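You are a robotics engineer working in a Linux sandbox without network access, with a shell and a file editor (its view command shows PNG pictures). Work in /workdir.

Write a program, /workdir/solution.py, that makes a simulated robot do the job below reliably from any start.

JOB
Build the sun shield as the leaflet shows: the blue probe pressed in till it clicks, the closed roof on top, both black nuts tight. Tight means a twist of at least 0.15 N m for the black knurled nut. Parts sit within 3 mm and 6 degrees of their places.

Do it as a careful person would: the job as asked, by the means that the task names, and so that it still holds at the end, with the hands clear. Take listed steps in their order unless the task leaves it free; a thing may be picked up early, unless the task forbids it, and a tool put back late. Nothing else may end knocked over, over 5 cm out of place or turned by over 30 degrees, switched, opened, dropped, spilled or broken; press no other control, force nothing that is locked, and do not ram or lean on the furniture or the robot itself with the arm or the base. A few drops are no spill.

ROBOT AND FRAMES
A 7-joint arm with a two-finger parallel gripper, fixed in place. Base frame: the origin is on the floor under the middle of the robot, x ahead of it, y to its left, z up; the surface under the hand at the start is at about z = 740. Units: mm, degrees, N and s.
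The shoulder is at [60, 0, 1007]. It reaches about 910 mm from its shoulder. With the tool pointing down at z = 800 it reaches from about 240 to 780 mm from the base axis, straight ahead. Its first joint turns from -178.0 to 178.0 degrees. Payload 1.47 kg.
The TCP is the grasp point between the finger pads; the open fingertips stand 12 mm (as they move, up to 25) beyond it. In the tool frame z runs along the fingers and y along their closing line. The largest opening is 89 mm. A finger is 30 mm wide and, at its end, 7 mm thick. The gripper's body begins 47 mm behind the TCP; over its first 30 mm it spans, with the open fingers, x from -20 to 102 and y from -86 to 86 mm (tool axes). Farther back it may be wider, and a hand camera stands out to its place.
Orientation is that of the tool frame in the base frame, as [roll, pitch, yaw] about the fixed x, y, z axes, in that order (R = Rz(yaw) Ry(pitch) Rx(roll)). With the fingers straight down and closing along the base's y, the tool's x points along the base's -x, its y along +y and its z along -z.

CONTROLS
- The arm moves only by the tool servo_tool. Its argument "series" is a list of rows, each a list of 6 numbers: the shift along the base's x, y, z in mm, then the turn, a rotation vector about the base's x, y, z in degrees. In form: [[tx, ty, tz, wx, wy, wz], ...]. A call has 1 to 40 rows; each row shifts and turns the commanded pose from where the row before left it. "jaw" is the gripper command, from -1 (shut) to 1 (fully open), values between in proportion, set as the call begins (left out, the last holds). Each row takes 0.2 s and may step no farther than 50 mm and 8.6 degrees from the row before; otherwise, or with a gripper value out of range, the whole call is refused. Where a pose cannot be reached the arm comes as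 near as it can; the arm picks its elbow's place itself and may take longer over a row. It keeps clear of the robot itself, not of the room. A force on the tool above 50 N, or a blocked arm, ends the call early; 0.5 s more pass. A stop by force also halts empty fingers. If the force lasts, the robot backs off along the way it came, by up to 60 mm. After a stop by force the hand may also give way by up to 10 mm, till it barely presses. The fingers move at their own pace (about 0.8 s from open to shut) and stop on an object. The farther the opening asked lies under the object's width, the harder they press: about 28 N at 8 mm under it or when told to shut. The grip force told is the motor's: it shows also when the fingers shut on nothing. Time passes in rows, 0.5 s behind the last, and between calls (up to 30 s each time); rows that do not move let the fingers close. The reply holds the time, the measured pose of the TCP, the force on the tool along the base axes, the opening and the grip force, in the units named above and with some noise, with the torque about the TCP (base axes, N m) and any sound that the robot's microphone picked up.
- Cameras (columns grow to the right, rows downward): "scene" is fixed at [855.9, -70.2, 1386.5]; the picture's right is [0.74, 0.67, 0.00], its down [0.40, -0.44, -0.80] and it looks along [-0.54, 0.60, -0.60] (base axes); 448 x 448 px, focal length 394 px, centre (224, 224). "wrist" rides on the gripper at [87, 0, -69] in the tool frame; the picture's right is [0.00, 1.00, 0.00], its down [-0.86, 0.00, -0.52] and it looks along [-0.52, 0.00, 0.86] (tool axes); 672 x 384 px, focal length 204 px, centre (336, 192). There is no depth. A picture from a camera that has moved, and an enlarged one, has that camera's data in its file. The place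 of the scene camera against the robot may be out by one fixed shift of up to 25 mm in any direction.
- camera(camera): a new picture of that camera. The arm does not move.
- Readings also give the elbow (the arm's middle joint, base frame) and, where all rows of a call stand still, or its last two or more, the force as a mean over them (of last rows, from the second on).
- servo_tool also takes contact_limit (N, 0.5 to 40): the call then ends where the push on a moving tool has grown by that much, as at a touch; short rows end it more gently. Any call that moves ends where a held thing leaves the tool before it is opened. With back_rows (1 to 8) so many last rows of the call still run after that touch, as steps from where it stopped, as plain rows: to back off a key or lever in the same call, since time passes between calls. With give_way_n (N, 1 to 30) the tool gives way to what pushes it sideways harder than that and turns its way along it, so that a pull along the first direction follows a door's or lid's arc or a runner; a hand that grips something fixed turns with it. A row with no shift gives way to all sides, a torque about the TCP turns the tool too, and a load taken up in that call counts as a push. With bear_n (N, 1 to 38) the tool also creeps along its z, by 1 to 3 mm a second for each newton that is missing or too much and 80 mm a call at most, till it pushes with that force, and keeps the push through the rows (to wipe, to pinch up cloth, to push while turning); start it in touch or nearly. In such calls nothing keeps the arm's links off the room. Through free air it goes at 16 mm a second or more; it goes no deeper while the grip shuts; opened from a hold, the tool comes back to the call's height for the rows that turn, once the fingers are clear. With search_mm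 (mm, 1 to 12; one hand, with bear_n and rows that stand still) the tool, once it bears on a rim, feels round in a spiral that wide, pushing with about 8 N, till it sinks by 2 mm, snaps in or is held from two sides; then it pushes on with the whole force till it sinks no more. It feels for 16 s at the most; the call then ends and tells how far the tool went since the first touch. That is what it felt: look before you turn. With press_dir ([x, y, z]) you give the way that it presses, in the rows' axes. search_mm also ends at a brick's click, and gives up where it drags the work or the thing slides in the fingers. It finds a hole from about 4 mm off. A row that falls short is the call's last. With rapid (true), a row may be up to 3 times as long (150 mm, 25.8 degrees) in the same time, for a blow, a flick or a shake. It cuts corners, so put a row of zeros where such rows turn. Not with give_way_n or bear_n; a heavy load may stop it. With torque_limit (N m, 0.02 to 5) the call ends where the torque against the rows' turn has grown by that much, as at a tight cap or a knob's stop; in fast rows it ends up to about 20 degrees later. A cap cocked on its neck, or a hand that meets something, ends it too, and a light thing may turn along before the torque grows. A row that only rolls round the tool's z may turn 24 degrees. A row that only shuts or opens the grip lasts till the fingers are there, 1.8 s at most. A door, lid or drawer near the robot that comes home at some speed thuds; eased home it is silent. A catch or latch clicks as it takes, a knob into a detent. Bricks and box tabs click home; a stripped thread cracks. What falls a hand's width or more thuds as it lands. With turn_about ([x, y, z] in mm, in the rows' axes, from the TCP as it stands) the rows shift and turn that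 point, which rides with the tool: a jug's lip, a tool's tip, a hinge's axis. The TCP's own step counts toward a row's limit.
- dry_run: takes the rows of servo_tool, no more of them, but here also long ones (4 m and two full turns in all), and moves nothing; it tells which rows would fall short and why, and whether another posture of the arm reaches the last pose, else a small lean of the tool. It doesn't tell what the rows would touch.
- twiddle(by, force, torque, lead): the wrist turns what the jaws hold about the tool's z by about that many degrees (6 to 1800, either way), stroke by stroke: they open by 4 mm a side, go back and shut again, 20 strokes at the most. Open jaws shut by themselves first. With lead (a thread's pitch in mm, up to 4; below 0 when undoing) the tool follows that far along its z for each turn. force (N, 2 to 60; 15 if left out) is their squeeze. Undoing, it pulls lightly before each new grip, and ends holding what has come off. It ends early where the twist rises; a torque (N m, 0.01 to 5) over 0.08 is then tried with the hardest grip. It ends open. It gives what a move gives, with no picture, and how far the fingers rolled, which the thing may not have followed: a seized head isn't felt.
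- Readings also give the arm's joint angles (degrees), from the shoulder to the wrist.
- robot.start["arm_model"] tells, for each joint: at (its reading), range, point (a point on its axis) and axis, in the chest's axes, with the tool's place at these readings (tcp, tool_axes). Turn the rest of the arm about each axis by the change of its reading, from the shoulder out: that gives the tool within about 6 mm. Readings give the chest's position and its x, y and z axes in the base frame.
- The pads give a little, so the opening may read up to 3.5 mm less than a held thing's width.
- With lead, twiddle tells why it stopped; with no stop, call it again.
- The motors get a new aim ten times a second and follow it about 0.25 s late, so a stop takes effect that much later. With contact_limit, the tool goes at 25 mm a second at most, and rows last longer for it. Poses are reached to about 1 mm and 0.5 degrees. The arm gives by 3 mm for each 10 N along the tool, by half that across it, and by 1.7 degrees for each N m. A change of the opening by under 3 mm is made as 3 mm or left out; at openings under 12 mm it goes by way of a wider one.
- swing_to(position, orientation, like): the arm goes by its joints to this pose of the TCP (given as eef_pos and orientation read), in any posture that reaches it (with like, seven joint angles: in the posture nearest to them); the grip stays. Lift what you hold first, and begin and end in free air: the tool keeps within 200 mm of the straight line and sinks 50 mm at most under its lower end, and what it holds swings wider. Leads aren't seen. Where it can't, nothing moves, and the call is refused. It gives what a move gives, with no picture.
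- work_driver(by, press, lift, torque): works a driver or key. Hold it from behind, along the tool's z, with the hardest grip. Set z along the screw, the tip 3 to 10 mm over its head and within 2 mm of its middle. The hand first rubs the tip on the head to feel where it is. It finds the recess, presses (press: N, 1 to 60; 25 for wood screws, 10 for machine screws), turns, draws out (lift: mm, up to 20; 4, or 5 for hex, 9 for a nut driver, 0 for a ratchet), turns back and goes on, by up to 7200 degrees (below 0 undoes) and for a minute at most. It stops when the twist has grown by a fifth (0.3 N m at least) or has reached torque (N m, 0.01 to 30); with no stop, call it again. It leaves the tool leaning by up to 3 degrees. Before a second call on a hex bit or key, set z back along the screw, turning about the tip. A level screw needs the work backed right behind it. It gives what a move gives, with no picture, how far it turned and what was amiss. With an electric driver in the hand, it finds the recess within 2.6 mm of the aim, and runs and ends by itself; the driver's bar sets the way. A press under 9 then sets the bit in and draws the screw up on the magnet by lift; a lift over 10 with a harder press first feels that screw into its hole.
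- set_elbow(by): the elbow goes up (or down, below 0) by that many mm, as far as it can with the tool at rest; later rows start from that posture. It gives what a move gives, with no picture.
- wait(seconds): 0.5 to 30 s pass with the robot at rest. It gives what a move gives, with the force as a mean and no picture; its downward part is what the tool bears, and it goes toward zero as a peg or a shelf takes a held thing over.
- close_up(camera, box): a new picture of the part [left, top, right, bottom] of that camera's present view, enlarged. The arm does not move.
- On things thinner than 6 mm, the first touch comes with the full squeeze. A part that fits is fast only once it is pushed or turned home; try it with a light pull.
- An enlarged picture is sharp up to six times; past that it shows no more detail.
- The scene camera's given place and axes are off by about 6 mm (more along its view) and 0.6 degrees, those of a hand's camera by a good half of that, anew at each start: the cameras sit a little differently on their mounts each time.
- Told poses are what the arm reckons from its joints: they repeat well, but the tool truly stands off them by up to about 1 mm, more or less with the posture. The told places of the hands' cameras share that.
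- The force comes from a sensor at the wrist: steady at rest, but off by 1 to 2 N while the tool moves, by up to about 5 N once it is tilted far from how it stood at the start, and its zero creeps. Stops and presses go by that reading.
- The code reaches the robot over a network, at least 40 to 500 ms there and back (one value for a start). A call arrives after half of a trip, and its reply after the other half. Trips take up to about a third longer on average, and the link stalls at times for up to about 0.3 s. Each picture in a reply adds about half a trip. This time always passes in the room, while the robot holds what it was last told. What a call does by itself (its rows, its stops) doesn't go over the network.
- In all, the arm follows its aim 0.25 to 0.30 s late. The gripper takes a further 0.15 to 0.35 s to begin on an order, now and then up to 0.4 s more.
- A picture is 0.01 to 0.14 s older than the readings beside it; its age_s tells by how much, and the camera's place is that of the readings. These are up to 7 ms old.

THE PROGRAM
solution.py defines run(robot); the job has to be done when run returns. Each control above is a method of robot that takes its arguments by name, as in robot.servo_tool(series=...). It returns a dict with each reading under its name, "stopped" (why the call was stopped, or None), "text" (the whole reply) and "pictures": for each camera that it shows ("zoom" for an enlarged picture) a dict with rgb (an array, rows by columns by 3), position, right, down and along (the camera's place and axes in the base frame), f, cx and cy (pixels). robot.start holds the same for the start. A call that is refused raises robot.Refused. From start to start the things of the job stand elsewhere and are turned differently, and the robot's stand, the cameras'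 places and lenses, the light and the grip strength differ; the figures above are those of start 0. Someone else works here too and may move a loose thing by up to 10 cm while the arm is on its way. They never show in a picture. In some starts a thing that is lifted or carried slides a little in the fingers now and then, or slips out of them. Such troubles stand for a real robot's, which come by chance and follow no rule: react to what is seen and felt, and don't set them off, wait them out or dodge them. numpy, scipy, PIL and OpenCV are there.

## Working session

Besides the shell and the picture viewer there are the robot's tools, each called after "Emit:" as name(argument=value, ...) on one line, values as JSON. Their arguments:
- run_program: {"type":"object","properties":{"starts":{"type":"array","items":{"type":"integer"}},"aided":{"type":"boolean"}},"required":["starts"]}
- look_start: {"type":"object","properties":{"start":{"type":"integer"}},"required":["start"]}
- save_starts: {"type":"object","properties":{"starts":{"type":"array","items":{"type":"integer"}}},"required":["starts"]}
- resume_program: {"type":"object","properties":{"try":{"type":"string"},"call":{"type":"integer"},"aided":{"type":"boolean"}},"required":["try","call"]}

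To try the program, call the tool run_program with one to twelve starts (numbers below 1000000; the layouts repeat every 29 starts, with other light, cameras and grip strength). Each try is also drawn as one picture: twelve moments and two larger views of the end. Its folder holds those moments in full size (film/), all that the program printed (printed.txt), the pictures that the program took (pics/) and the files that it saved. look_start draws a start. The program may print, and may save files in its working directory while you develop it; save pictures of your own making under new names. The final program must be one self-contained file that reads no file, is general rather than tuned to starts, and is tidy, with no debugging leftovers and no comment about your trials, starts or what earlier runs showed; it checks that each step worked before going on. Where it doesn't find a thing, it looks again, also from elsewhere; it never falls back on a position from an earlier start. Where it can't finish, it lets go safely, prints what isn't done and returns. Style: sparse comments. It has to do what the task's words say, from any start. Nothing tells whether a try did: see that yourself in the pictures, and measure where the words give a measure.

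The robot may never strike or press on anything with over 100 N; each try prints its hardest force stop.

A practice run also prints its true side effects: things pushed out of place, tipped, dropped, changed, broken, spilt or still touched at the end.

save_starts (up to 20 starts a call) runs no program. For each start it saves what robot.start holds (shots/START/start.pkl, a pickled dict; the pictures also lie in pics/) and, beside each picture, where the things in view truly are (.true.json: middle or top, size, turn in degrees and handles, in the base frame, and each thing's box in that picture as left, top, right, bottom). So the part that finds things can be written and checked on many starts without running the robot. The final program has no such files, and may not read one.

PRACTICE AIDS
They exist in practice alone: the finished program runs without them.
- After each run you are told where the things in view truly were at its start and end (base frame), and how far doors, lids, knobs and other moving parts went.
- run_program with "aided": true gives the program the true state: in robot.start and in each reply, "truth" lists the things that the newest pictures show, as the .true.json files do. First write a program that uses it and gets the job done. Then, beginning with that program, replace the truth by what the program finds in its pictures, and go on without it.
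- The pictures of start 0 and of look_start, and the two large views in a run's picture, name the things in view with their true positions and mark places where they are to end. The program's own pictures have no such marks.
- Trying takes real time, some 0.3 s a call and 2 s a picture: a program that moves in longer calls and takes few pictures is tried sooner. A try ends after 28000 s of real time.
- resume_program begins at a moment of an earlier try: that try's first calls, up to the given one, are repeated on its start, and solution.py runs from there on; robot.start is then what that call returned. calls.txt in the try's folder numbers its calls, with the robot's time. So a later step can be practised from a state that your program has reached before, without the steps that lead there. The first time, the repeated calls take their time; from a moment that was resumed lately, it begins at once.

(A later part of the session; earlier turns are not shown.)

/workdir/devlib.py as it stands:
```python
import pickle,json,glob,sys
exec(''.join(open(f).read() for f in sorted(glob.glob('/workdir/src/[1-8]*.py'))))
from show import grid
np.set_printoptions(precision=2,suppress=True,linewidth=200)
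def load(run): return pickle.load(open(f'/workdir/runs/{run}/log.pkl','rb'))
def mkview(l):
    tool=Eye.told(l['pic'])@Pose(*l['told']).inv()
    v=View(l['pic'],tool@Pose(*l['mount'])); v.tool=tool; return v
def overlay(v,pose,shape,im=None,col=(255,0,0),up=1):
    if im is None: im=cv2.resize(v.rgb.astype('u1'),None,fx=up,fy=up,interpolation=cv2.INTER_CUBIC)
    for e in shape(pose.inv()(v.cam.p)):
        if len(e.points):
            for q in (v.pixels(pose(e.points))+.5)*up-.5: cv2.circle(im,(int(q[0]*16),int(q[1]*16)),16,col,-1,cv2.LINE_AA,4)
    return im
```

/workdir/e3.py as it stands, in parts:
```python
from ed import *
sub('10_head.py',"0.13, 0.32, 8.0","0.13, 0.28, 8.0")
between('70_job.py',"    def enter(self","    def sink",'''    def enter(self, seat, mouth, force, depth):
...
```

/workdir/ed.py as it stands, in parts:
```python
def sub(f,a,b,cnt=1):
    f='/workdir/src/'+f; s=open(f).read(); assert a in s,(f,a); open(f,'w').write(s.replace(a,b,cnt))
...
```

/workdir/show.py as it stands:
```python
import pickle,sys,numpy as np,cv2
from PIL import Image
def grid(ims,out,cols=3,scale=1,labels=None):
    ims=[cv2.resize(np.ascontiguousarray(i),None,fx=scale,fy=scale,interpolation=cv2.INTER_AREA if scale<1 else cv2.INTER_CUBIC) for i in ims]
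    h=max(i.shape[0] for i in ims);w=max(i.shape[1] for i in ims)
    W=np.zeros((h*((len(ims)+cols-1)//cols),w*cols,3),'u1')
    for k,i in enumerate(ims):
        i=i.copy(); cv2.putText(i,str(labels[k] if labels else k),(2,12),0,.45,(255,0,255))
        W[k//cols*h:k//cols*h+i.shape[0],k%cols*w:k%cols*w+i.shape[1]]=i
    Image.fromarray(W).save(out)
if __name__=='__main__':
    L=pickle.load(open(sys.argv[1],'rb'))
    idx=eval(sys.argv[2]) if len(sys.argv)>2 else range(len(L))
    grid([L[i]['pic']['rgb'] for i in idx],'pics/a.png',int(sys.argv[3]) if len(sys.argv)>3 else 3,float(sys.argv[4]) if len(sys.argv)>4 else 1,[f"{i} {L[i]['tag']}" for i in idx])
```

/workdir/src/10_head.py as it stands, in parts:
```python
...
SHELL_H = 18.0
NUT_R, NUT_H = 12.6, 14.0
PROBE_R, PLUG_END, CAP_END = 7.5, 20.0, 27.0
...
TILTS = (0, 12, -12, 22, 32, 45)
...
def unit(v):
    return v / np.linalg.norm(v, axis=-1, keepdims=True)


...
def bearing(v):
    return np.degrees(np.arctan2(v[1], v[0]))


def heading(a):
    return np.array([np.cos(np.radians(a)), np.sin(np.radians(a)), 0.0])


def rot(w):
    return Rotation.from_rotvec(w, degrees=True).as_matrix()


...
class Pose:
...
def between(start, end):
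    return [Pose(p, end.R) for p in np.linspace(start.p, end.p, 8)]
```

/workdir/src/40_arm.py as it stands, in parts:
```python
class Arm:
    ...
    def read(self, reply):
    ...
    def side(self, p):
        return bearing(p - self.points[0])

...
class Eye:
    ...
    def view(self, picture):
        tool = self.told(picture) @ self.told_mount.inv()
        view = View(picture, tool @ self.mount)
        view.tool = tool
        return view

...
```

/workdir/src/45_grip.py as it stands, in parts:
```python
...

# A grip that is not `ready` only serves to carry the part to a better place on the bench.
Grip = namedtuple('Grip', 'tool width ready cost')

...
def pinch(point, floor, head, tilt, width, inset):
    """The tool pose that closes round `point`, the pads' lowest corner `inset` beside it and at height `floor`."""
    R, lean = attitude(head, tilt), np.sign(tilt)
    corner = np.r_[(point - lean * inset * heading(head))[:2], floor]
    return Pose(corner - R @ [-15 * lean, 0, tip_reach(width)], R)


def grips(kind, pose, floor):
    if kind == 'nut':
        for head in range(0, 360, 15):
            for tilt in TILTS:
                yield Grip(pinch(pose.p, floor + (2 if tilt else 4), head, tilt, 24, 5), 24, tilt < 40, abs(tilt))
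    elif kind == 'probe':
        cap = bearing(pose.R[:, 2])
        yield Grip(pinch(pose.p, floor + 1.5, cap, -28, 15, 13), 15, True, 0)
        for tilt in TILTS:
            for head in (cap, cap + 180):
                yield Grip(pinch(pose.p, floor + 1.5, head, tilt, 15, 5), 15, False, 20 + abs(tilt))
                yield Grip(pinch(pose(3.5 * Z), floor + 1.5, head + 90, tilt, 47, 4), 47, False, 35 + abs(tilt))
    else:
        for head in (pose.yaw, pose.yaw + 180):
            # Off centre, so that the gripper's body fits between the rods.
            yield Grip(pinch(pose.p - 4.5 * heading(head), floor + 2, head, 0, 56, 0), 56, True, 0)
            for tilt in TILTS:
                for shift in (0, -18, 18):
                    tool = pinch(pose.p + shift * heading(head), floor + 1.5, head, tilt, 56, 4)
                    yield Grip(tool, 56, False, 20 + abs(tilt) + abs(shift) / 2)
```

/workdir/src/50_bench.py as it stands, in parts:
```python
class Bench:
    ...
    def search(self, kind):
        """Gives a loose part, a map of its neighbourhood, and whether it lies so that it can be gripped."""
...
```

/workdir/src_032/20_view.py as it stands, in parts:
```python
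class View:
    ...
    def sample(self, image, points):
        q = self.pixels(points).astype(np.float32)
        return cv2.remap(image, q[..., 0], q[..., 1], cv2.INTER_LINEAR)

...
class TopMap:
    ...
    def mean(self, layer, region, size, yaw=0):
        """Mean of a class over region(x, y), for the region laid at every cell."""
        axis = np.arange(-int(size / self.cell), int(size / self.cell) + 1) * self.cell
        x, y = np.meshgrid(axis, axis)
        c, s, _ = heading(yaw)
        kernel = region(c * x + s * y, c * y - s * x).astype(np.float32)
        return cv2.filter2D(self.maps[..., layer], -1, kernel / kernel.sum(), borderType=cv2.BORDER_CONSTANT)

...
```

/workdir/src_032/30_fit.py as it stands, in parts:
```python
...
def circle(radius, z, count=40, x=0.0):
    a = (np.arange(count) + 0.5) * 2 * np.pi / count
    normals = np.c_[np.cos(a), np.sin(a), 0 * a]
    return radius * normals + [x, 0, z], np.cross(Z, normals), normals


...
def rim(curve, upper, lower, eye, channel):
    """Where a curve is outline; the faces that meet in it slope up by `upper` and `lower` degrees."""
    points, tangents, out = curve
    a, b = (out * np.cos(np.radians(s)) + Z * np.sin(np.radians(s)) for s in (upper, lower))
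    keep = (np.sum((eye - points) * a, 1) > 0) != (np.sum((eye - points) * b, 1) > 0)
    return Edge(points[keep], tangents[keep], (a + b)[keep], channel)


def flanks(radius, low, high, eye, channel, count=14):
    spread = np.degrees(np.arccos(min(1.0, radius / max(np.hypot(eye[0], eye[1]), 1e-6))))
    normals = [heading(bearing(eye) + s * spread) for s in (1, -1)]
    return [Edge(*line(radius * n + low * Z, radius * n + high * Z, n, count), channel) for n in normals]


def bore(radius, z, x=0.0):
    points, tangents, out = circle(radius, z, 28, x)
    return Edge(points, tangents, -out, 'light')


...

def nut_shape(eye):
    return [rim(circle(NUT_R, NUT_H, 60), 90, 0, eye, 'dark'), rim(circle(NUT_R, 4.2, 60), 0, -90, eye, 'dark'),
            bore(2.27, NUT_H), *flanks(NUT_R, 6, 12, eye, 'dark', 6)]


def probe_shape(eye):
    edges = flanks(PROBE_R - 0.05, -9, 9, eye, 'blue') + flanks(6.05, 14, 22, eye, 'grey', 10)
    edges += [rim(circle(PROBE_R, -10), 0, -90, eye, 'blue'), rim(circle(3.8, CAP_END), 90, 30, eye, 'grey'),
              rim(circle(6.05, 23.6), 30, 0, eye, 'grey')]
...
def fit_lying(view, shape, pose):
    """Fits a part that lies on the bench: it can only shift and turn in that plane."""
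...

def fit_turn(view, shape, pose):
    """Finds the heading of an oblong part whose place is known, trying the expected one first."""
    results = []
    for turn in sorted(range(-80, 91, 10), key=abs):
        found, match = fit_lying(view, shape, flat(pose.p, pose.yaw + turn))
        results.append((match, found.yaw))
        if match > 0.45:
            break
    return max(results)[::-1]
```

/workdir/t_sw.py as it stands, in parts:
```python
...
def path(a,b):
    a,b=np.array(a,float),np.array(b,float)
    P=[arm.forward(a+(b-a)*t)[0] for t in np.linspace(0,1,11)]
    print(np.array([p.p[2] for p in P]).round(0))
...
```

```bash
cd /workdir && grep -n -B14 -A120 "left the tool" runs/034_start154/trace.txt | cut -c1-330 | head -170
```

```text
537-407 679.4 servo hold_still<jaws<pick {'jaw': -0.26} [396.6, 267.6, 953.8] [179.8, -16.2, 38.5] F [0.32, 0.99, -0.35] [-0.12, 0.05, -0.03] w 32.5 0.1 [ 38 -17   0 142   0  39   0] 
538-408 680.8 swing swing<travel<pick  [444.2, 305.3, 945.7] [-179.8, 0.1, 15.0] F [0.6, 0.8, 0.0] [-0.12, 0.08, 0.0] w 32.5 0.1 [ 36   5   2 114   0  60  24] 
539-409 686.8 servo feel<travel<pick {'contact_limit': 6} [444.4, 305.6, 813.0] [-179.8, 0.0, 15.0] F [0.7, 0.7, -0.2] [-0.1, 0.11, 0.0] w 32.5 0.1 [ 36  17   3 123  -1  40  24] 
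540-410    pic 109 close<locate<pick
541-686.8 locate nut [444.03 305.27 740.46] [-0.09 -0.5   0.  ] 1.0
542-411 688.9 servo feel<pick<fetch {'contact_limit': 5} [444.1, 304.5, 787.6] [-179.8, 0.0, 15.0] F [0.4, 0.6, -0.2] [-0.09, 0.06, 0.0] w 32.5 0.0 [ 36  20   3 124  -1  36  24] 
543-412    pic 110 close<locate<pick
544-688.9 locate nut [444.09 305.38 740.46] [0.05 0.11 0.  ] 1.0
545-413 690.8 servo feel<pick<fetch {'contact_limit': 5} [444.5, 304.9, 767.9] [-179.8, 0.0, 15.0] F [0.4, 0.3, -0.5] [-0.05, 0.05, -0.01] w 32.5 0.0 [ 36  22   3 124  -2  33  24] 
546-414    pic 111 close<locate<pick
547-690.8 locate nut [444.45 305.08 740.46] [ 0.37 -0.3   0.  ] 0.86
548-415 692.1 servo hold_still<jaws<pick {'jaw': -1.0} [444.5, 304.9, 768.1] [-179.8, 0.0, 15.0] F [0.51, 0.52, -0.3] [-0.06, 0.06, 0.0] w 23.7 23.8 [ 36  22   3 124  -2  33  24] 
549-416 693.5 servo go<move<pick  [443.9, 304.8, 796.2] [-179.8, 0.0, 15.0] F [0.6, 0.3, -0.4] [-0.05, 0.1, 0.01] w 23.7 23.5 [ 36  19   3 124  -1  37  24] 
550-693.5 route [175.53 -90.    29.43] [129.92 -66.61  28.  ] [-30.   -0.4 159. ] 2049.3247442893316
551:417 696.0 servo feel<<genexpr><glide {'contact_limit': 8} [429.3, 351.1, 794.9] [-179.9, 0.1, 43.0] F [0.5, 0.6, -0.2] [-0.08, 0.08, 0.0] w 0.0 19.3 [ 37  22   6 119  -4  39   3] ['stopped in row 5: the held thing left the tool; the commanded pose is now the measured one']
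552-418 697.7 servo hold_still<jaws<release {'jaw': -0.26} [429.4, 351.0, 795.0] [-179.9, 0.1, 42.9] F [0.6, 0.56, -0.47] [-0.08, 0.1, 0.0] w 32.8 0.1 [ 37  22   6 119  -4  39   3] 
553-419 699.6 servo go<rise<travel  [429.0, 351.1, 945.5] [-179.8, 0.0, 42.9] F [0.8, 0.3, -0.7] [-0.04, 0.13, 0.0] w 32.8 0.1 [ 36   9   8 110  -1  61   2] 
554-420 700.8 swing swing<travel<view_stand  [328.4, 438.7, 973.9] [179.8, -3.9, 44.7] F [0.5, 1.0, -0.2] [-0.14, 0.1, 0.01] w 32.8 0.1 [ 55   5   4 110  -2  61  15] 
555-421    pic 112 close<view_stand<track_stand
556-700.8 track [-0.18  0.09  0.  ] 1.0
557-700.8    top -0.579175972353255 0.7045454545454546
558-422 702.4 swing swing<travel<nut_on  [381.1, 533.9, 960.7] [-179.8, 0.1, 44.8] F [0.1, 0.6, -0.6] [-0.09, 0.01, 0.0] w 32.8 0.0 [58 31  1 75  0 74 14] 
559-423    pic 113 close<see_nut<nut_on
560-702.4 nut [-30.11   0.01 129.44] [-0.01 -0.01 -0.  ] 0.16
561-424 704.2 swing swing<travel<view_stand  [329.1, 438.5, 973.5] [179.9, -4.1, 44.7] F [0.3, 0.7, -0.5] [-0.09, 0.05, 0.0] w 32.8 0.0 [ 57   5   2 110  -2  60  15] 
562-425    pic 114 close<view_stand<track_stand
563-704.2 track [-0.02 -0.2   0.  ] 1.0
564-704.2    top -0.5877310322819085 0.7121212121212122
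565-426 705.4 swing swing<travel<look_down  [349.8, 441.0, 1079.2] [179.9, -16.1, 56.8] F [0.4, 0.5, -0.9] [-0.03, 0.03, 0.01] w 32.8 0.1 [ 55  -3   2 107   0  60   0] 
566-427    pic 115 wide<candidates<search
567-428 708.6 swing swing<travel<look_down  [410.3, 312.9, 955.0] [-179.9, -16.2, 41.9] F [0.4, 0.8, -0.4] [-0.11, 0.05, -0.02] w 32.8 0.0 [ 46 -10  -5 135  -1  39   1] 
568-429    pic 116 close<locate<search
569-708.6 locate nut [457.4  351.74 740.46] [ 0.81 -1.53  0.  ] 0.88
570-430    pic 117 wide<search<fetch
571-708.6 grip nut 24 True 0 0.1 45.00000000000001
572-431 710.6 servo hold_still<jaws<pick {'jaw': -0.26} [410.3, 311.7, 953.9] [-179.9, -16.1, 41.8] F [0.46, 0.75, -0.4] [-0.09, 0.05, -0.01] w 32.8 0.0 [ 46 -10  -5 135  -1  38   0] 
573-432 712.1 swing swing<travel<pick  [457.5, 352.2, 945.2] [180.0, 0.2, 45.0] F [0.8, 0.9, -0.7] [-0.14, 0.11, -0.01] w 32.8 0.1 [ 41  13   1 105   0  63  -3] 
574-433 718.1 servo feel<travel<pick {'contact_limit': 6} [457.4, 351.9, 812.9] [180.0, 0.2, 45.0] F [0.3, 0.5, -0.2] [-0.07, 0.05, 0.0] w 32.8 0.0 [ 40  23   1 113  -1  44  -3] 
575-434    pic 118 close<locate<pick
576-718.1 locate nut [459.56 353.19 740.46] [2.16 1.45 0.  ] 0.77
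577-435 720.2 servo feel<pick<fetch {'contact_limit': 5} [459.7, 352.8, 787.4] [180.0, 0.2, 45.0] F [0.5, 0.6, -0.3] [-0.08, 0.08, 0.0] w 32.8 0.0 [ 40  26   1 113  -1  40  -3] 
578-436    pic 119 close<locate<pick
579-720.2 locate nut [460.27 353.59 740.46] [0.71 0.4  0.  ] 0.72
580-437 721.9 servo feel<pick<fetch {'contact_limit': 5} [459.6, 353.1, 767.9] [180.0, 0.1, 45.0] F [0.6, 0.6, -0.5] [-0.07, 0.08, 0.0] w 32.8 0.1 [ 40  29   1 114  -1  38  -3] 
581-438    pic 120 close<locate<pick
582-721.9 locate nut [460.52 354.33 740.46] [0.96 1.14 0.  ] 0.63
583-439 723.4 servo hold_still<jaws<pick {'jaw': -1.0} [459.4, 352.9, 767.9] [180.0, 0.1, 45.0] F [0.25, 0.42, -0.32] [-0.04, 0.06, -0.01] w 24.7 23.5 [ 40  29   1 114  -1  38  -3] 
584-440 724.8 servo go<move<pick  [459.1, 353.0, 795.9] [180.0, 0.1, 45.0] F [0.6, 0.8, -0.9] [-0.12, 0.09, 0.0] w 24.7 23.7 [ 40  25   2 113  -1  41  -3] 
585-724.8 route [152.81 -45.09  29.43] [152.81 -45.09  28.  ] [-30.   -0.4 159. ] 2041.992494386856
586-441 725.7 servo feel<<genexpr><glide {'contact_limit': 8} [459.4, 353.2, 795.0] [180.0, 0.1, 45.0] F [0.5, 0.5, -0.8] [-0.07, 0.08, 0.01] w 24.7 24.5 [ 40  26   2 113  -1  41  -3] 
587-442 727.6 servo go<carry<set_nut  [459.7, 353.2, 925.7] [180.0, 0.1, 45.0] F [0.2, 0.5, -0.7] [-0.07, 0.04, 0.0] w 24.7 23.8 [ 39  14   2 106  -1  60  -3] 
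588-443 730.2 servo go<carry<set_nut  [362.8, 514.6, 925.2] [180.0, 0.2, 45.0] F [0.6, 0.7, -0.8] [-0.1, 0.1, 0.01] w 24.7 24.1 [55 27  6 88 -3 65 16] 
589-444 731.2 servo feel<carry<set_nut {'contact_limit': 6} [362.2, 514.0, 915.1] [180.0, 0.2, 45.0] F [0.2, 0.9, -0.3] [-0.13, 0.03, 0.0] w 24.7 23.8 [55 27  6 89 -3 64 16] 
590-445    pic 121 close<check_stand<set_nut
591-731.2 check [0.25 0.14 0.  ] 0.8333333333333334
592-446 732.5 servo hold_still<tare<enter  [362.2, 514.2, 915.4] [180.0, 0.1, 45.0] F [0.41, 0.7, -0.39] [-0.07, 0.03, 0.01] w 24.7 24.0 [55 27  6 89 -3 64 16] 
593-447    pic 122 close<measure<enter
594-732.5 held [ 0.08 -0.   27.44] [-2.69 -0.    3.99 -0.03  0.25 -0.  ] 0.51 [-2.91 -0.02  4.18 -0.03 -0.05 -0.  ] 0.5
595-448 733.8 servo go<move<settle  [364.8, 516.2, 902.7] [180.0, 0.1, 45.0] F [0.4, 0.7, -0.1] [-0.09, 0.06, 0.0] w 24.7 24.1 [55 28  6 90 -3 62 16] 
596-449 734.6 servo go<move<settle  [363.6, 516.2, 903.7] [180.0, 0.1, 45.0] F [0.2, 0.4, -0.5] [-0.06, 0.03, 0.0] w 24.7 24.0 [55 28  6 90 -3 62 16] 
597-450 736.0 servo press<enter<set_nut  [363.7, 516.3, 901.8] [180.0, 0.1, 45.0] F [0.26, 0.56, -0.73] [-0.09, 0.02, 0.0] w 24.7 23.4 [55 28  6 90 -3 62 16] 
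598-451 737.3 servo press<enter<set_nut  [363.8, 516.1, 899.8] [180.0, 0.1, 45.0] F [0.34, 0.72, -0.51] [-0.11, 0.05, 0.01] w 24.7 23.8 [55 28  6 90 -3 62 16] 
599-452 738.8 servo press<enter<set_nut  [363.8, 516.2, 897.8] [180.0, 0.1, 45.0] F [0.17, 0.8, -0.45] [-0.12, 0.03, -0.01] w 24.7 24.2 [55 28  6 90 -3 62 16] 
600-453 740.1 servo press<enter<set_nut  [364.0, 516.1, 895.9] [180.0, 0.1, 45.0] F [0.78, 1.14, -0.38] [-0.11, 0.03, 0.0] w 24.7 23.7 [55 29  6 90 -3 61 16] 
601-454 741.5 servo press<enter<set_nut  [364.0, 516.1, 893.8] [180.0, 0.1, 45.0] F [0.77, 0.88, -0.35] [-0.1, 0.11, 0.0] w 24.7 24.0 [55 29  6 90 -3 61 16] 
602-741.5 enter [0. 0. 0.] [-30.    -0.4  121.92] [0.36 0.18 0.04]
603-455 742.5 servo feel<lower<sink {'contact_limit': 4} [364.1, 516.4, 889.6] [180.0, 0.1, 45.0] F [0.5, 0.7, -0.3] [-0.11, 0.08, 0.0] w 24.7 23.7 [55 29  6 91 -3 61 16] 
604-742.5 sink [-30.14  -0.12 117.72] [0.09 0.   0.09]
605-456    pic 123 close<measure<set_nut
606-742.5 held [-2.61 -0.   31.43] [-0.95 -0.02  0.83  0.   -1.34  0.  ] 0.57 [-0.54 -0.    0.53  0.01 -0.52  0.  ] 0.59
607-457 744.0 servo hold_still<jaws<release {'jaw': -0.24} [364.1, 516.4, 889.6] [180.0, 0.1, 45.0] F [0.47, 0.64, -0.3] [-0.1, 0.06, -0.01] w 33.5 0.0 [55 29  6 91 -3 61 16] 
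608-458 745.2 servo go<rise<travel  [363.5, 516.0, 943.9] [180.0, 0.2, 45.0] F [0.6, 0.7, -0.6] [-0.13, 0.1, 0.0] w 33.5 0.1 [55 26  6 86 -3 68 16] 
609-459 746.5 swing swing<travel<view_stand  [328.3, 437.9, 973.4] [179.9, -4.1, 45.1] F [0.2, 0.7, -0.3] [-0.11, 0.03, 0.0] w 33.5 0.0 [ 53   5   6 111  -2  60  15] 
610-460    pic 124 close<view_stand<track_stand
611-746.5 track [ 0.02 -0.05  0.  ] 1.0
612-746.5    top -0.6404209195810324 0.5454545454545454
613-461 748.1 swing swing<travel<nut_on  [381.6, 533.8, 961.1] [-179.9, 0.0, 45.0] F [0.5, 0.6, -0.4] [-0.1, 0.07, 0.0] w 33.5 0.0 [58 31  2 75 -1 74 14] 
614-462    pic 125 close<see_nut<nut_on
615-748.1 nut [-29.79   0.26 114.06] [ 0.04 -0.03 -0.  ] 0.74
616-463 749.0 servo hold_still<jaws<screw {'jaw': -0.26} [381.6, 533.5, 961.3] [-179.9, -0.1, 45.0] F [0.45, 0.56, -0.25] [-0.08, 0.07, 0.0] w 33.5 0.0 [58 31  2 75 -1 73 14] 
617-464 750.1 swing swing<travel<screw  [362.7, 514.4, 945.5] [-179.9, -0.1, 45.0] F [0.0, 0.3, -0.5] [-0.05, 0.02, -0.02] w 33.5 0.0 [58 26  2 86 -1 68 15] 
618-465 753.2 servo feel<travel<screw {'contact_limit': 6} [363.1, 514.2, 884.2] [-179.9, 0.0, 45.0] F [0.6, 0.6, -0.1] [-0.1, 0.09, 0.0] w 33.5 0.1 [58 29  2 92 -1 59 15] 
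619-466    pic 126 close<see_nut<screw
620-753.2 nut [-29.35   0.14 114.13] [ 0.06 -0.01  0.  ] 0.74
621-467 754.1 servo go<move<settle  [363.1, 514.3, 883.1] [-179.9, -0.1, 45.0] F [0.6, 0.8, -0.4] [-0.12, 0.09, -0.01] w 33.5 0.1 [58 29  2 92 -1 59 15] 
622-468 783.7 twidd screw<fasten<attempt {'by': 360, 'torque': 0.13, 'lead': 0.7} [363.5, 514.5, 883.2] [179.7, -0.2, 44.7] F [0.26, 0.8, -0.62] [-0.1, 0.09, -0.01] w 37.2 0.0 [51 29 10 92 -6 59 19] ['fingers rolled: 360.0', 'strokes: 4']
623-469 784.5 servo go<<genexpr><glide  [363.5, 514.5, 883.2] [-179.9, 0.1, 44.8] F [0.5, 1.1, -0.5] [-0.17, 0.07, 0.0] w 37.2 0.1 [51 29 10 92 -6 60 18] 
624-470    pic 127 close<see_nut<screw
625-784.5 nut [-28.69   0.24 113.72] [ 0.05  0.05 -0.  ] 0.73
626-471 785.4 servo go<move<settle  [363.6, 513.6, 883.3] [-179.9, 0.1, 44.7] F [0.7, 1.0, -0.7] [-0.15, 0.11, -0.01] w 37.2 0.0 [51 29 10 92 -6 60 18] 
627-472 813.9 twidd screw<fasten<attempt {'by': 360, 'torque': 0.13, 'lead': 0.7} [363.1, 515.1, 883.2] [179.9, -0.1, 44.8] F [0.77, 0.69, -0.65] [-0.09, 0.11, -0.01] w 36.4 0.0 [48 30 14 92 -8 60 20] ['fingers rolled: 360.0', 'strokes: 4']
628-473 814.8 servo go<<genexpr><glide  [363.1, 515.1, 883.2] [179.9, -0.1, 44.8] F [0.7, 0.6, -0.4] [-0.1, 0.11, -0.01] w 36.4 0.0 [48 30 14 92 -8 60 20] 
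629-474    pic 128 close<see_nut<screw
630-814.8 nut [-29.07   0.21 113.91] [ 0.01 -0.03  0.  ] 0.72
631-475 815.7 servo go<move<settle  [363.1, 514.1, 883.3] [179.9, -0.1, 44.8] F [1.0, 0.8, -0.5] [-0.11, 0.15, -0.02] w 36.4 0.1 [48 29 14 92 -8 60 20] 
632-476 843.3 twidd screw<fasten<attempt {'by': 360, 'torque': 0.13, 'lead': 0.7} [363.0, 514.5, 882.6] [180.0, -0.1, 44.8] F [0.7, 0.61, -0.55] [-0.08, 0.1, -0.01] w 35.6 0.1 [ 46  30  17  92 -10  60  21] ['fingers rolled: 360.0', 'strokes: 4']
633-477 844.1 servo go<<genexpr><glide  [363.0, 514.5, 882.7] [180.0, -0.1, 44.8] F [0.9, 0.7, -0.6] [-0.09, 0.14, -0.01] w 35.6 0.1 [ 46  30  17  92 -10  60  21] 
634-478    pic 129 close<see_nut<screw
635-844.1 nut [-28.95   0.27 113.96] [ 0.01  0.   -0.  ] 0.74
636-479 844.9 servo go<move<settle  [362.9, 514.3, 883.6] [180.0, -0.1, 44.8] F [0.7, 0.7, -0.6] [-0.1, 0.11, -0.01] w 35.6 0.0 [ 46  30  17  92 -10  60  21] 
637-480 845.7 servo go<move<settle  [363.0, 513.6, 883.7] [180.0, -0.1, 44.8] F [0.8, 0.8, -0.7] [-0.1, 0.13, -0.01] w 35.6 0.0 [ 46  30  17  92 -10  60  21] 
638-481 873.6 twidd screw<fasten<attempt {'by': 360, 'torque': 0.13, 'lead': 0.7} [363.3, 515.1, 884.0] [179.9, 0.1, 45.1] F [0.58, 0.59, -0.25] [-0.1, 0.1, -0.01] w 35.6 0.0 [ 45  30  18  91 -10  60  21] ['fingers rolled: 360.0', 'strokes: 4']
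639-482 874.4 servo go<<genexpr><glide  [363.3, 515.1, 883.9] [179.9, 0.1, 45.1] F [0.7, 0.6, -0.1] [-0.09, 0.1, -0.01] w 35.6 0.1 [ 45  30  18  91 -10  60  21] 
640-483    pic 130 close<see_nut<screw
641-874.4 nut [-28.88   0.46 113.75] [-0.01  0.02 -0.  ] 0.74
642-484 875.3 servo go<move<settle  [364.1, 513.5, 882.7] [179.9, 0.2, 45.0] F [0.6, 0.6, -0.5] [-0.08, 0.1, -0.01] w 35.6 0.0 [ 45  30  18  92 -10  60  21] 
643-485 876.0 servo go<move<settle  [363.0, 514.0, 883.1] [179.9, 0.1, 45.1] F [0.7, 0.7, -0.4] [-0.09, 0.11, -0.01] w 35.6 0.1 [ 45  30  18  92 -10  60  21] 
644-486 876.8 servo go<move<settle  [363.1, 513.9, 883.0] [179.9, 0.1, 45.1] F [0.7, 0.6, -0.3] [-0.08, 0.11, -0.01] w 35.6 0.2 [ 45  30  18  92 -10  60  21] 
645-487 904.7 twidd screw<fasten<attempt {'by': 360, 'torque': 0.13, 'lead': 0.7} [363.1, 514.3, 883.5] [-179.9, 0.3, 44.7] F [0.69, 0.52, -0.34] [-0.06, 0.12, -0.01] w 35.6 0.0 [ 44  30  19  91 -11  60  21] ['fingers rolled: 360.0', 'strokes: 4']
646-488 905.5 servo go<<genexpr><glide  [363.4, 514.1, 883.6] [179.7, 0.0, 44.6] F [0.6, 0.6, -0.4] [-0.09, 0.09, 0.0] w 35.6 0.1 [ 44  30  19  92 -11  60  22] 
647-489    pic 131 close<see_nut<screw
648-905.5 nut [-28.78   0.36 114.02] [ 0.04 -0.02 -0.  ] 0.73
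649-490 906.4 servo go<move<settle  [363.4, 514.1, 883.3] [179.7, 0.0, 44.7] F [0.2, 0.5, -0.4] [-0.07, 0.03, 0.0] w 35.6 0.1 [ 44  30  19  92 -11  60  22] 
650-491 935.1 twidd screw<fasten<attempt {'by': 360, 'torque': 0.13, 'lead': 0.7} [363.5, 514.8, 883.1] [-180.0, -0.5, 44.4] F [0.55, 0.51, -0.54] [-0.05, 0.09, 0.0] w 35.6 0.0 [ 44  30  19  92 -11  59  22] ['fingers rolled: 360.0', 'strokes: 4']
651-492 935.9 servo go<<genexpr><glide  [363.2, 514.8, 882.6] [179.7, -0.1, 44.9] F [0.6, 0.3, -0.5] [-0.03, 0.1, 0.0] w 35.6 0.1 [ 44  30  19  92 -11  60  22] 
652-493    pic 132 close<see_nut<screw
653-935.9 nut [-28.93   0.66 113.44] [-0.03  0.04  0.  ] 0.73
654-494 936.8 servo go<move<settle  [363.4, 515.0, 883.0] [179.7, -0.1, 44.9] F [0.6, 0.5, -0.7] [-0.07, 0.09, 0.0] w 35.6 0.0 [ 44  30  19  92 -11  60  22] 
655-495 937.5 servo go<move<settle  [363.3, 514.2, 883.0] [179.7, -0.2, 44.9] F [0.5, 0.5, -0.1] [-0.06, 0.08, -0.01] w 35.6 0.1 [ 44  30  19  92 -11  60  22] 
656-496 966.2 twidd screw<fasten<attempt {'by': 360, 'torque': 0.13, 'lead': 0.7} [362.6, 514.8, 882.6] [179.8, 0.1, 45.1] F [0.46, 0.29, -0.79] [-0.04, 0.09, 0.0] w 35.6 0.0 [ 44  30  19  92 -11  60  22] ['fingers rolled: 360.0', 'strokes: 4']
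657-497 967.0 servo go<<genexpr><glide  [362.6, 514.8, 882.6] [179.8, 0.1, 45.1] F [0.5, 0.2, -0.8] [-0.03, 0.08, 0.0] w 35.6 0.0 [ 44  30  19  92 -11  60  22] 
658-498    pic 133 close<see_nut<screw
659-967.0 nut [-29.4    0.51 113.99] [ 0.01 -0.06  0.  ] 0.75
660-499 967.9 servo go<move<settle  [363.6, 514.7, 883.5] [179.8, 0.1, 45.1] F [0.5, 0.0, -0.7] [0.01, 0.09, -0.01] w 35.6 0.1 [ 44  30  19  91 -11  60  21] 
661-500 968.6 servo go<move<settle  [363.5, 514.8, 883.4] [179.8, 0.1, 45.1] F [0.4, 0.3, -0.8] [-0.04, 0.08, 0.0] w 35.6 0.0 [ 44  30  19  91 -11  60  21] 
662-501 969.4 servo go<move<settle  [363.5, 514.8, 883.5] [179.8, 0.1, 45.1] F [0.4, 0.3, -0.6] [-0.03, 0.07, 0.0] w 35.6 0.1 [ 44  30  19  91 -11  60  21] 
663-502 970.2 servo go<move<settle  [362.4, 514.0, 882.5] [179.8, 0.1, 45.1] F [0.5, 0.6, -0.5] [-0.08, 0.09, 0.0] w 35.6 0.2 [ 44  30  19  92 -11  60  22] 
664-503 998.1 twidd screw<fasten<attempt {'by': 360, 'torque': 0.13, 'lead': 0.7} [362.8, 514.9, 882.6] [179.9, -0.1, 44.7] F [0.39, 0.52, -0.46] [-0.05, 0.05, 0.0] w 35.6 0.1 [ 44  30  19  92 -11  60  22] ['fingers rolled: 360.0', 'strokes: 4']
665-504 998.9 servo go<<genexpr><glide  [362.8, 514.9, 882.6] [179.9, -0.1, 44.7] F [0.4, 0.4, -0.6] [-0.06, 0.07, 0.0] w 35.6 0.1 [ 44  30  19  92 -11  60  22] 
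666-505    pic 134 close<see_nut<screw
667-998.9 nut [-29.19   0.25 114.14] [ 0.07 -0.05 -0.  ] 0.69
668-506 999.8 servo go<move<settle  [362.9, 514.6, 883.7] [179.9, -0.1, 44.7] F [0.4, 0.8, -0.5] [-0.1, 0.07, -0.01] w 35.6 0.1 [ 44  30  19  92 -11  60  22] 
669-507 1000.6 servo go<move<settle  [362.8, 514.0, 883.5] [179.9, -0.1, 44.7] F [0.1, 0.6, -0.1] [-0.09, 0.02, 0.0] w 35.6 0.0 [ 44  30  19  92 -11  60  22] 
670-508 1029.1 twidd screw<fasten<attempt {'by': 360, 'torque': 0.13, 'lead': 0.7} [363.2, 514.7, 883.6] [179.9, -0.1, 44.6] F [0.33, 0.29, -0.38] [-0.02, 0.04, -0.01] w 35.6 0.1 [ 44  30  19  92 -11  60  22] ['fingers rolled: 360.0', 'strokes: 4']
671-509 1029.9 servo go<<genexpr><glide  [363.2, 514.7, 883.6] [179.9, -0.1, 44.6] F [0.5, 0.5, -0.5] [-0.06, 0.08, -0.01] w 35.6 0.1 [ 44  30  19  92 -11  60  22] 
```

```bash
cd /workdir && cat ov.py; python3 ov.py 034_start154 "[109,111,116,118,120,122,125,126]" 2 0.9; grep -l "slipped" runs/*/printed.txt | wc -l; grep -h -i "slipped\|stayed\|sits badly" runs/0[2-3]*/printed.txt | sed 's/first \|second \|third //' | sort | uniq -c
```

```text
from devlib import *
L=load(sys.argv[1]); idx=eval(sys.argv[2]); ims=[]
for i in idx:
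    l=L[i]; im=l['pic']['rgb']
    if 'fit' in l: k,p,R=l['fit']; im=overlay(mkview(l),Pose(p,R),KINDS[k].shape)
    ims.append(im)
grid(ims,'pics/a.png',int(sys.argv[3]) if len(sys.argv)>3 else 3,float(sys.argv[4]) if len(sys.argv)>4 else .7,[f"{i} {L[i]['tag']}" for i in idx])
23
      4 Trouble with the nut: it slipped out of the fingers.
      6 Trouble with the probe: it slipped out of the fingers.
      1 Trouble with the probe: the probe stayed on the bench.
     15 Trouble with the ring: it slipped out of the fingers.
      2 Trouble with the ring: the ring sits badly in the fingers.
      3 Trouble with the roof: it slipped out of the fingers.
      1 Trouble with the roof: the roof stayed on the bench.
      3 nut: it slipped out of the fingers; trying again.
      2 nut: the nut slipped out; trying again.
      1 probe: it slipped out of the fingers; trying again.
      4 ring: it slipped out of the fingers; trying again.
```

View /workdir/pics/a.png

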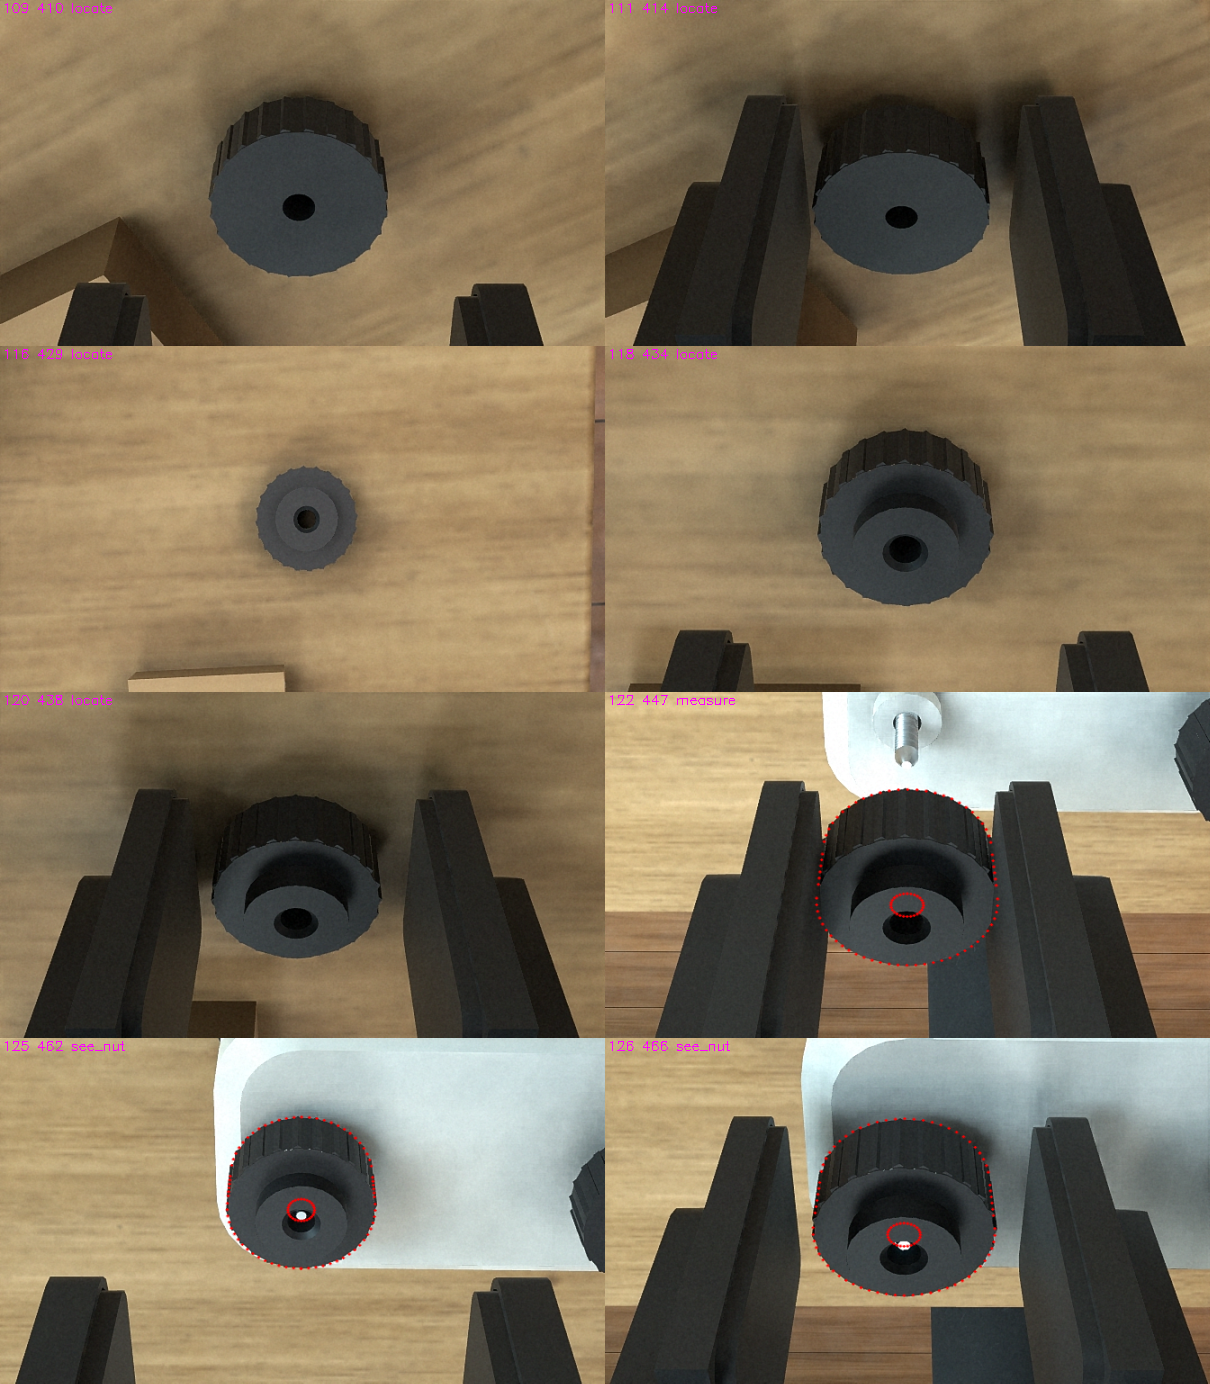

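```bash
cd /workdir && cat > t_prof.py <<'E'
from devlib import *
import re,os
rs=np.arange(0.5,13,0.5); a=np.radians(np.arange(0,360,6))
def prof(v,p):
    pts=p+np.dstack([np.outer(rs,np.cos(a)),np.outer(rs,np.sin(a)),np.full((len(rs),len(a)),14.)])
    g=np.median(v.sample(v.rgb.mean(2),pts),1); return g
print(rs)
for run in sys.argv[1:]:
    run=os.path.basename(run); L=load(run); T=open(f'runs/{run}/trace.txt').read().split('\n')
    for i,l in enumerate(T):
        m=re.match(r'\d+\s+pic (\d+) close<locate<search',l)
        if m and 'locate nut' in T[i+1]:
            p=np.array(re.search(r'\[(.*?)\]',T[i+1]).group(1).split(),float)
            v=mkview(L[int(m.group(1))]); g=prof(v,p)
            print(run,m.group(1),T[i+1].split()[-1],int(np.median(g[8:22])),np.round(100*g/np.median(g[8:22])).astype(int))
E
python3 t_prof.py runs/034_start15[2345] runs/034_start179 runs/034_start175; cat exp_drop.py
```

```text
[ 0.5  1.   1.5  2.   2.5  3.   3.5  4.   4.5  5.   5.5  6.   6.5  7.   7.5  8.   8.5  9.   9.5 10.  10.5 11.  11.5 12.  12.5]
034_start152 73 0.88 56 [ 27  24  25  28  93 100 101 100 100 100 100 100 100 100 100 100 100 100 100 100 100 100 100  99 116]
034_start152 95 0.88 56 [ 43  39  38  40  94 100 100 100 100 100 100 100 100 101 100 100 100 100 101 100 100 100 100  99 106]
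034_start153 79 0.87 61 [ 24  21  19  10 104 100 100 100 100 100 100 100 100 101  99 100 100 100 100  98  99 100  99 100 105]
034_start153 87 0.86 64 [ 33  33  28  20 105 100 100 100 100 100 100 100 100 100 100 100  99 100 100 100 100 100 100  99  99]
034_start153 93 0.99 57 [ 28  27  25  23 106 100 100  99 100 101 100 101 100  99 100 100 100 100 100  99 100  99  99  99  99]
034_start153 96 0.86 58 [ 33  30  34  23 105 100 100 101 100 100 100 100 100 100 100 100 100 100 100  98 101  99  98  98 105]
034_start153 102 0.85 60 [ 36  29  30  25 105 103 101 100 101 100 100 101 100  99 101 100 100 100 100 100 100 100 100 100 105]
034_start153 108 0.85 64 [ 36  31  28  23 104 101 102 100 100 100 100 100 100 100 100 101 100 101  99 100 101 100  99  99 105]
034_start153 114 0.88 63 [ 40  34  34  31 102 100 100 101 101 100 100 101  99 100 100  99 100  99 100  99  99  99  99  99 106]
034_start153 120 0.88 63 [ 33  35  35  29 102 100 100 100 101 100 100 100 100 100 100 100 100 101 100 100 100 100 100  99 107]
034_start153 126 0.86 59 [ 38  31  28  21 104 101 101 100 100 101 100 100  99 100 101 100 101 101  99  99 100 100  99  99 109]
034_start154 85 0.88 79 [ 16  15  11   7 106 100  99 100  99 100 100 101 100 100 100 100 100 100 100 100 100 100 100 100 103]
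034_start154 107 0.88 75 [ 11  11   9   7 106  99 100 100 100 100  99 100 100 101  99 101 101 100  99  99 100 100 101 100 110]
034_start154 116 0.88 75 [ 25  26  20  17  55  46 105 102 102 102 101 102 102 102 104  86  90  92  94  96  97  99  99  97 130]
034_start155 84 0.88 58 [ 22  18  17  13 102 100 100 100 100 100 100 100 100 100 100 100 100 100 100 100 100 100 100  99 106]
034_start155 105 0.88 58 [ 15  13  10   9 103 100 100 101 100 100 100 100 100 100 100 100 100 100 100 100 100 100 100  99 108]
034_start179 83 0.88 58 [ 25  20  20  15 103 100 101 100 101 100 100 100 100 100 101 100 100 100 100  99  99  99 100  99 101]
034_start179 92 0.88 56 [ 15  12  12  10 104 101 101 101 100 100 101 100 100  99 100 100 100 100 100 100 100 100 100 100 103]
034_start179 114 1.0 71 [ 39  37  36  33 103 101 100 100 100 101 100 100  99 100 100 100 100 100 100 100 100 100 100  99 104]
034_start179 123 1.0 70 [ 38  39  38  32 102 101 100 100 100 100 100 100 100  99 100 100 100 100 100 100 100 100 100 100 106]
034_start175 81 1.0 64 [ 16  14   8  13 100 100 100 100 100 100 100 100 100 100 100 100 100 100 100 100 100 100 100  99 106]
034_start175 103 0.88 59 [  8   9   8  13  99 100 100 100 100 100 100 100 100 100 100 100 100 100 100 100 100 101 100  99 113]
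final_run=run
def run(robot):
    spy=Spy(robot); init=Assembly.__init__
    def hook(self,r): init(self,r); spy.job=self
    Assembly.__init__=hook
    rng=np.random.default_rng(int(abs(robot.start['eef_pos'][0])*10)+SEED)
    gl=Arm.glide; st={'n':0,'name':''}
    def glide(self,goal):
        if self.laden() and st['n']<2 and spy.job.hand.grip.ready and np.linalg.norm((goal.p-spy.job.bench.stand.p)[:2])<90:
            st['n']+=1
            t=rng.uniform(0.2,0.72); a=self.aim
            gl(self,Pose(a.p+t*(goal.p-a.p),rot(t*rotvec(goal.R@a.R.T))@a.R))
            kind=spy.job.hand.part.kind; where=(self.tool@spy.job.hand.held).p
            key={'ring':'ring','roof':'roof','nut':'nut','probe':'air probe'}[kind]
            self.jaws(self.width+10); spy.job.hand.held=None
            self.hold_still(5)
            spy.job.bench.look_down(where,420); spy.job.eye.wide()
            c=[x for x in spy.truth if key in x['name']]
            print('DROP',st['name'],'rel stand',spy.job.bench.stand.inv()(where).round(),'->',[(spy.job.bench.stand.inv()(x['centre']).round().tolist(),x['tilt']) for x in c],flush=True)
            raise Retry('test drop')
        return gl(self,goal)
    Arm.glide=glide
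    att=Assembly.attempt
    def attempt(self,name,step):
        st['n']=0; st['name']=name
        att(self,name,step)
    Assembly.attempt=attempt
    scr=Assembly.screw
    try: final_run(spy)
    finally:
        Assembly.__init__=init; Assembly.attempt=att; Arm.glide=gl; spy.save()
SEED=1
```

```bash
cd /workdir && cp -r src src_034 && cat ed.py && python3 - <<'E'
from ed import *
sub('30_fit.py','''def nut_shape(eye):
    return [rim(circle(NUT_R, NUT_H, 60), 90, 0, eye, 'dark'), rim(circle(NUT_R, 4.2, 60), 0, -90, eye, 'dark'),
            bore(2.27, NUT_H), *flanks(NUT_R, 6, 12, eye, 'dark', 6)]
''','''def nut_shape(eye):
    """The knurl, and the bore, the boss's countersink or the boss, whichever shows."""
    edges = [rim(circle(NUT_R, NUT_H, 60), 90, 0, eye, 'dark'), rim(circle(NUT_R, BOSS_H, 60), 0, -90, eye, 'dark'),
             *flanks(NUT_R, 6, 12, eye, 'dark', 6)]
    if abs(unit(eye)[2]) > 0.5:
        return edges + [bore(2.27, NUT_H) if eye[2] > 0 else bore(3.2, 0)]
    return edges + [rim(circle(7.7, 0), 0, -90, eye, 'dark'), *flanks(7.7, 1, 3, eye, 'dark', 3)]
''')
sub('10_head.py','NUT_R, NUT_H = 12.6, 14.0','NUT_R, NUT_H, BOSS_H = 12.6, 14.0, 4.2')
sub('30_fit.py','''def fit_turn(view''','''def fit_nut(view, pose):
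    """Fits a nut that stands upright, or that has fallen on its head or its side."""
    head, match = fit_lying(view, nut_shape, Pose(pose(NUT_H * Z), rot(180 * X)))
    sunk, face = (np.median(view.sample(view.channels['light'], head(circle(r, 0)[0])[None])) for r in (2.85, 5.5))
    if match > 0.55 and sunk < 0.8 * face:
        return head, match
    upright, match = fit_lying(view, nut_shape, pose)
    if match > 0.7:
        return Pose(upright.p), match
    seeds = (Pose(pose.p + 12 * Z - 8 * heading(a), rot(a * Z) @ rot(90 * Y)) for a in range(0, 360, 30))
    return max([(Pose(upright.p), match), *(fit_lying(view, nut_shape, seed) for seed in seeds)], key=lambda result: result[1])


def fit_turn(view''')
sub('45_grip.py','''# A grip that is not `ready` only serves to carry the part to a better place on the bench.
Grip = namedtuple('Grip', 'tool width ready cost')''','''# A grip that is not `ready` for assembly serves to roll the part over through the tool poses in `roll`,
# or else to carry it to a better place on the bench.
Grip = namedtuple('Grip', 'tool width ready cost roll', defaults=[()])''')
between('45_grip.py','def grips(kind, pose, floor):',"    elif kind == 'probe':",'''def fallen_nut_grips(pose, floor):
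    """A nut on its head is rolled on to its side, and from there on to its boss."""
    on_side = pose.R[2, 2] > -0.5
    knurl = pose((NUT_H + BOSS_H) / 2 * Z)
    for head in bearing(pose.R[:, 2]) + np.arange(0, 360, 90 if on_side else 15):
        facing = heading(head) @ pose.R[:, 2]
        if facing < -0.5 or not on_side:
            roll = [pinch(knurl, floor + 1.2, head, tilt, 24, 18 * (tilt < 0)) for tilt in (35, 15, 0, -28)]
            yield Grip(pinch(knurl, floor + 1.2, head, 55, 24, 7.3 if on_side else 3.5), 24, False, 0, roll)
        width = NUT_H if on_side and abs(facing) < 0.5 else 24
        for tilt in TILTS:
            yield Grip(pinch(knurl, floor + 1.5, head, tilt, width, 5), width, False, 30 + abs(tilt))


def grips(kind, pose, floor):
    if kind == 'nut' and pose.R[2, 2] < 0.5:
        yield from fallen_nut_grips(pose, floor)
    elif kind == 'nut':
        for head in range(0, 360, 15):
            for tilt in TILTS:
                yield Grip(pinch(pose.p, floor + (2 if tilt else 4), head, tilt, 24, 5), 24, tilt < 40, abs(tilt))
''')
E
sed -n 28,75p src/45_grip.py
```

```text
def sub(f,a,b,cnt=1):
    f='/workdir/src/'+f; s=open(f).read(); assert a in s,(f,a); open(f,'w').write(s.replace(a,b,cnt))
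def between(f,a,b,new):
    f='/workdir/src/'+f; s=open(f).read(); i=s.index(a); j=s.index(b,i+1) if b else len(s); open(f,'w').write(s[:i]+new+s[j:])
             ((-58, -50), (0, 52), (-280, -140))]
    points = np.vstack([fill(box) for box in boxes])
    return np.vstack([points, points * [1, -1, 1]])


def pinch(point, floor, head, tilt, width, inset):
    """The tool pose that closes round `point`, the pads' lowest corner `inset` beside it and at height `floor`."""
    R, lean = attitude(head, tilt), np.sign(tilt)
    corner = np.r_[(point - lean * inset * heading(head))[:2], floor]
    return Pose(corner - R @ [-15 * lean, 0, tip_reach(width)], R)


def fallen_nut_grips(pose, floor):
    """A nut on its head is rolled on to its side, and from there on to its boss."""
    on_side = pose.R[2, 2] > -0.5
    knurl = pose((NUT_H + BOSS_H) / 2 * Z)
    for head in bearing(pose.R[:, 2]) + np.arange(0, 360, 90 if on_side else 15):
        facing = heading(head) @ pose.R[:, 2]
        if facing < -0.5 or not on_side:
            roll = [pinch(knurl, floor + 1.2, head, tilt, 24, 18 * (tilt < 0)) for tilt in (35, 15, 0, -28)]
            yield Grip(pinch(knurl, floor + 1.2, head, 55, 24, 7.3 if on_side else 3.5), 24, False, 0, roll)
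        width = NUT_H if on_side and abs(facing) < 0.5 else 24
        for tilt in TILTS:
            yield Grip(pinch(knurl, floor + 1.5, head, tilt, width, 5), width, False, 30 + abs(tilt))


def grips(kind, pose, floor):
    if kind == 'nut' and pose.R[2, 2] < 0.5:
        yield from fallen_nut_grips(pose, floor)
    elif kind == 'nut':
        for head in range(0, 360, 15):
            for tilt in TILTS:
                yield Grip(pinch(pose.p, floor + (2 if tilt else 4), head, tilt, 24, 5), 24, tilt < 40, abs(tilt))
    elif kind == 'probe':
        cap = bearing(pose.R[:, 2])
        yield Grip(pinch(pose.p, floor + 1.5, cap, -28, 15, 13), 15, True, 0)
        for tilt in TILTS:
            for head in (cap, cap + 180):
                yield Grip(pinch(pose.p, floor + 1.5, head, tilt, 15, 5), 15, False, 20 + abs(tilt))
                yield Grip(pinch(pose(3.5 * Z), floor + 1.5, head + 90, tilt, 47, 4), 47, False, 35 + abs(tilt))
    else:
        for head in (pose.yaw, pose.yaw + 180):
            # Off centre, so that the gripper's body fits between the rods.
            yield Grip(pinch(pose.p - 4.5 * heading(head), floor + 2, head, 0, 56, 0), 56, True, 0)
            for tilt in TILTS:
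                for shift in (0, -18, 18):
                    tool = pinch(pose.p + shift * heading(head), floor + 1.5, head, tilt, 56, 4)
                    yield Grip(tool, 56, False, 20 + abs(tilt) + abs(shift) / 2)
```

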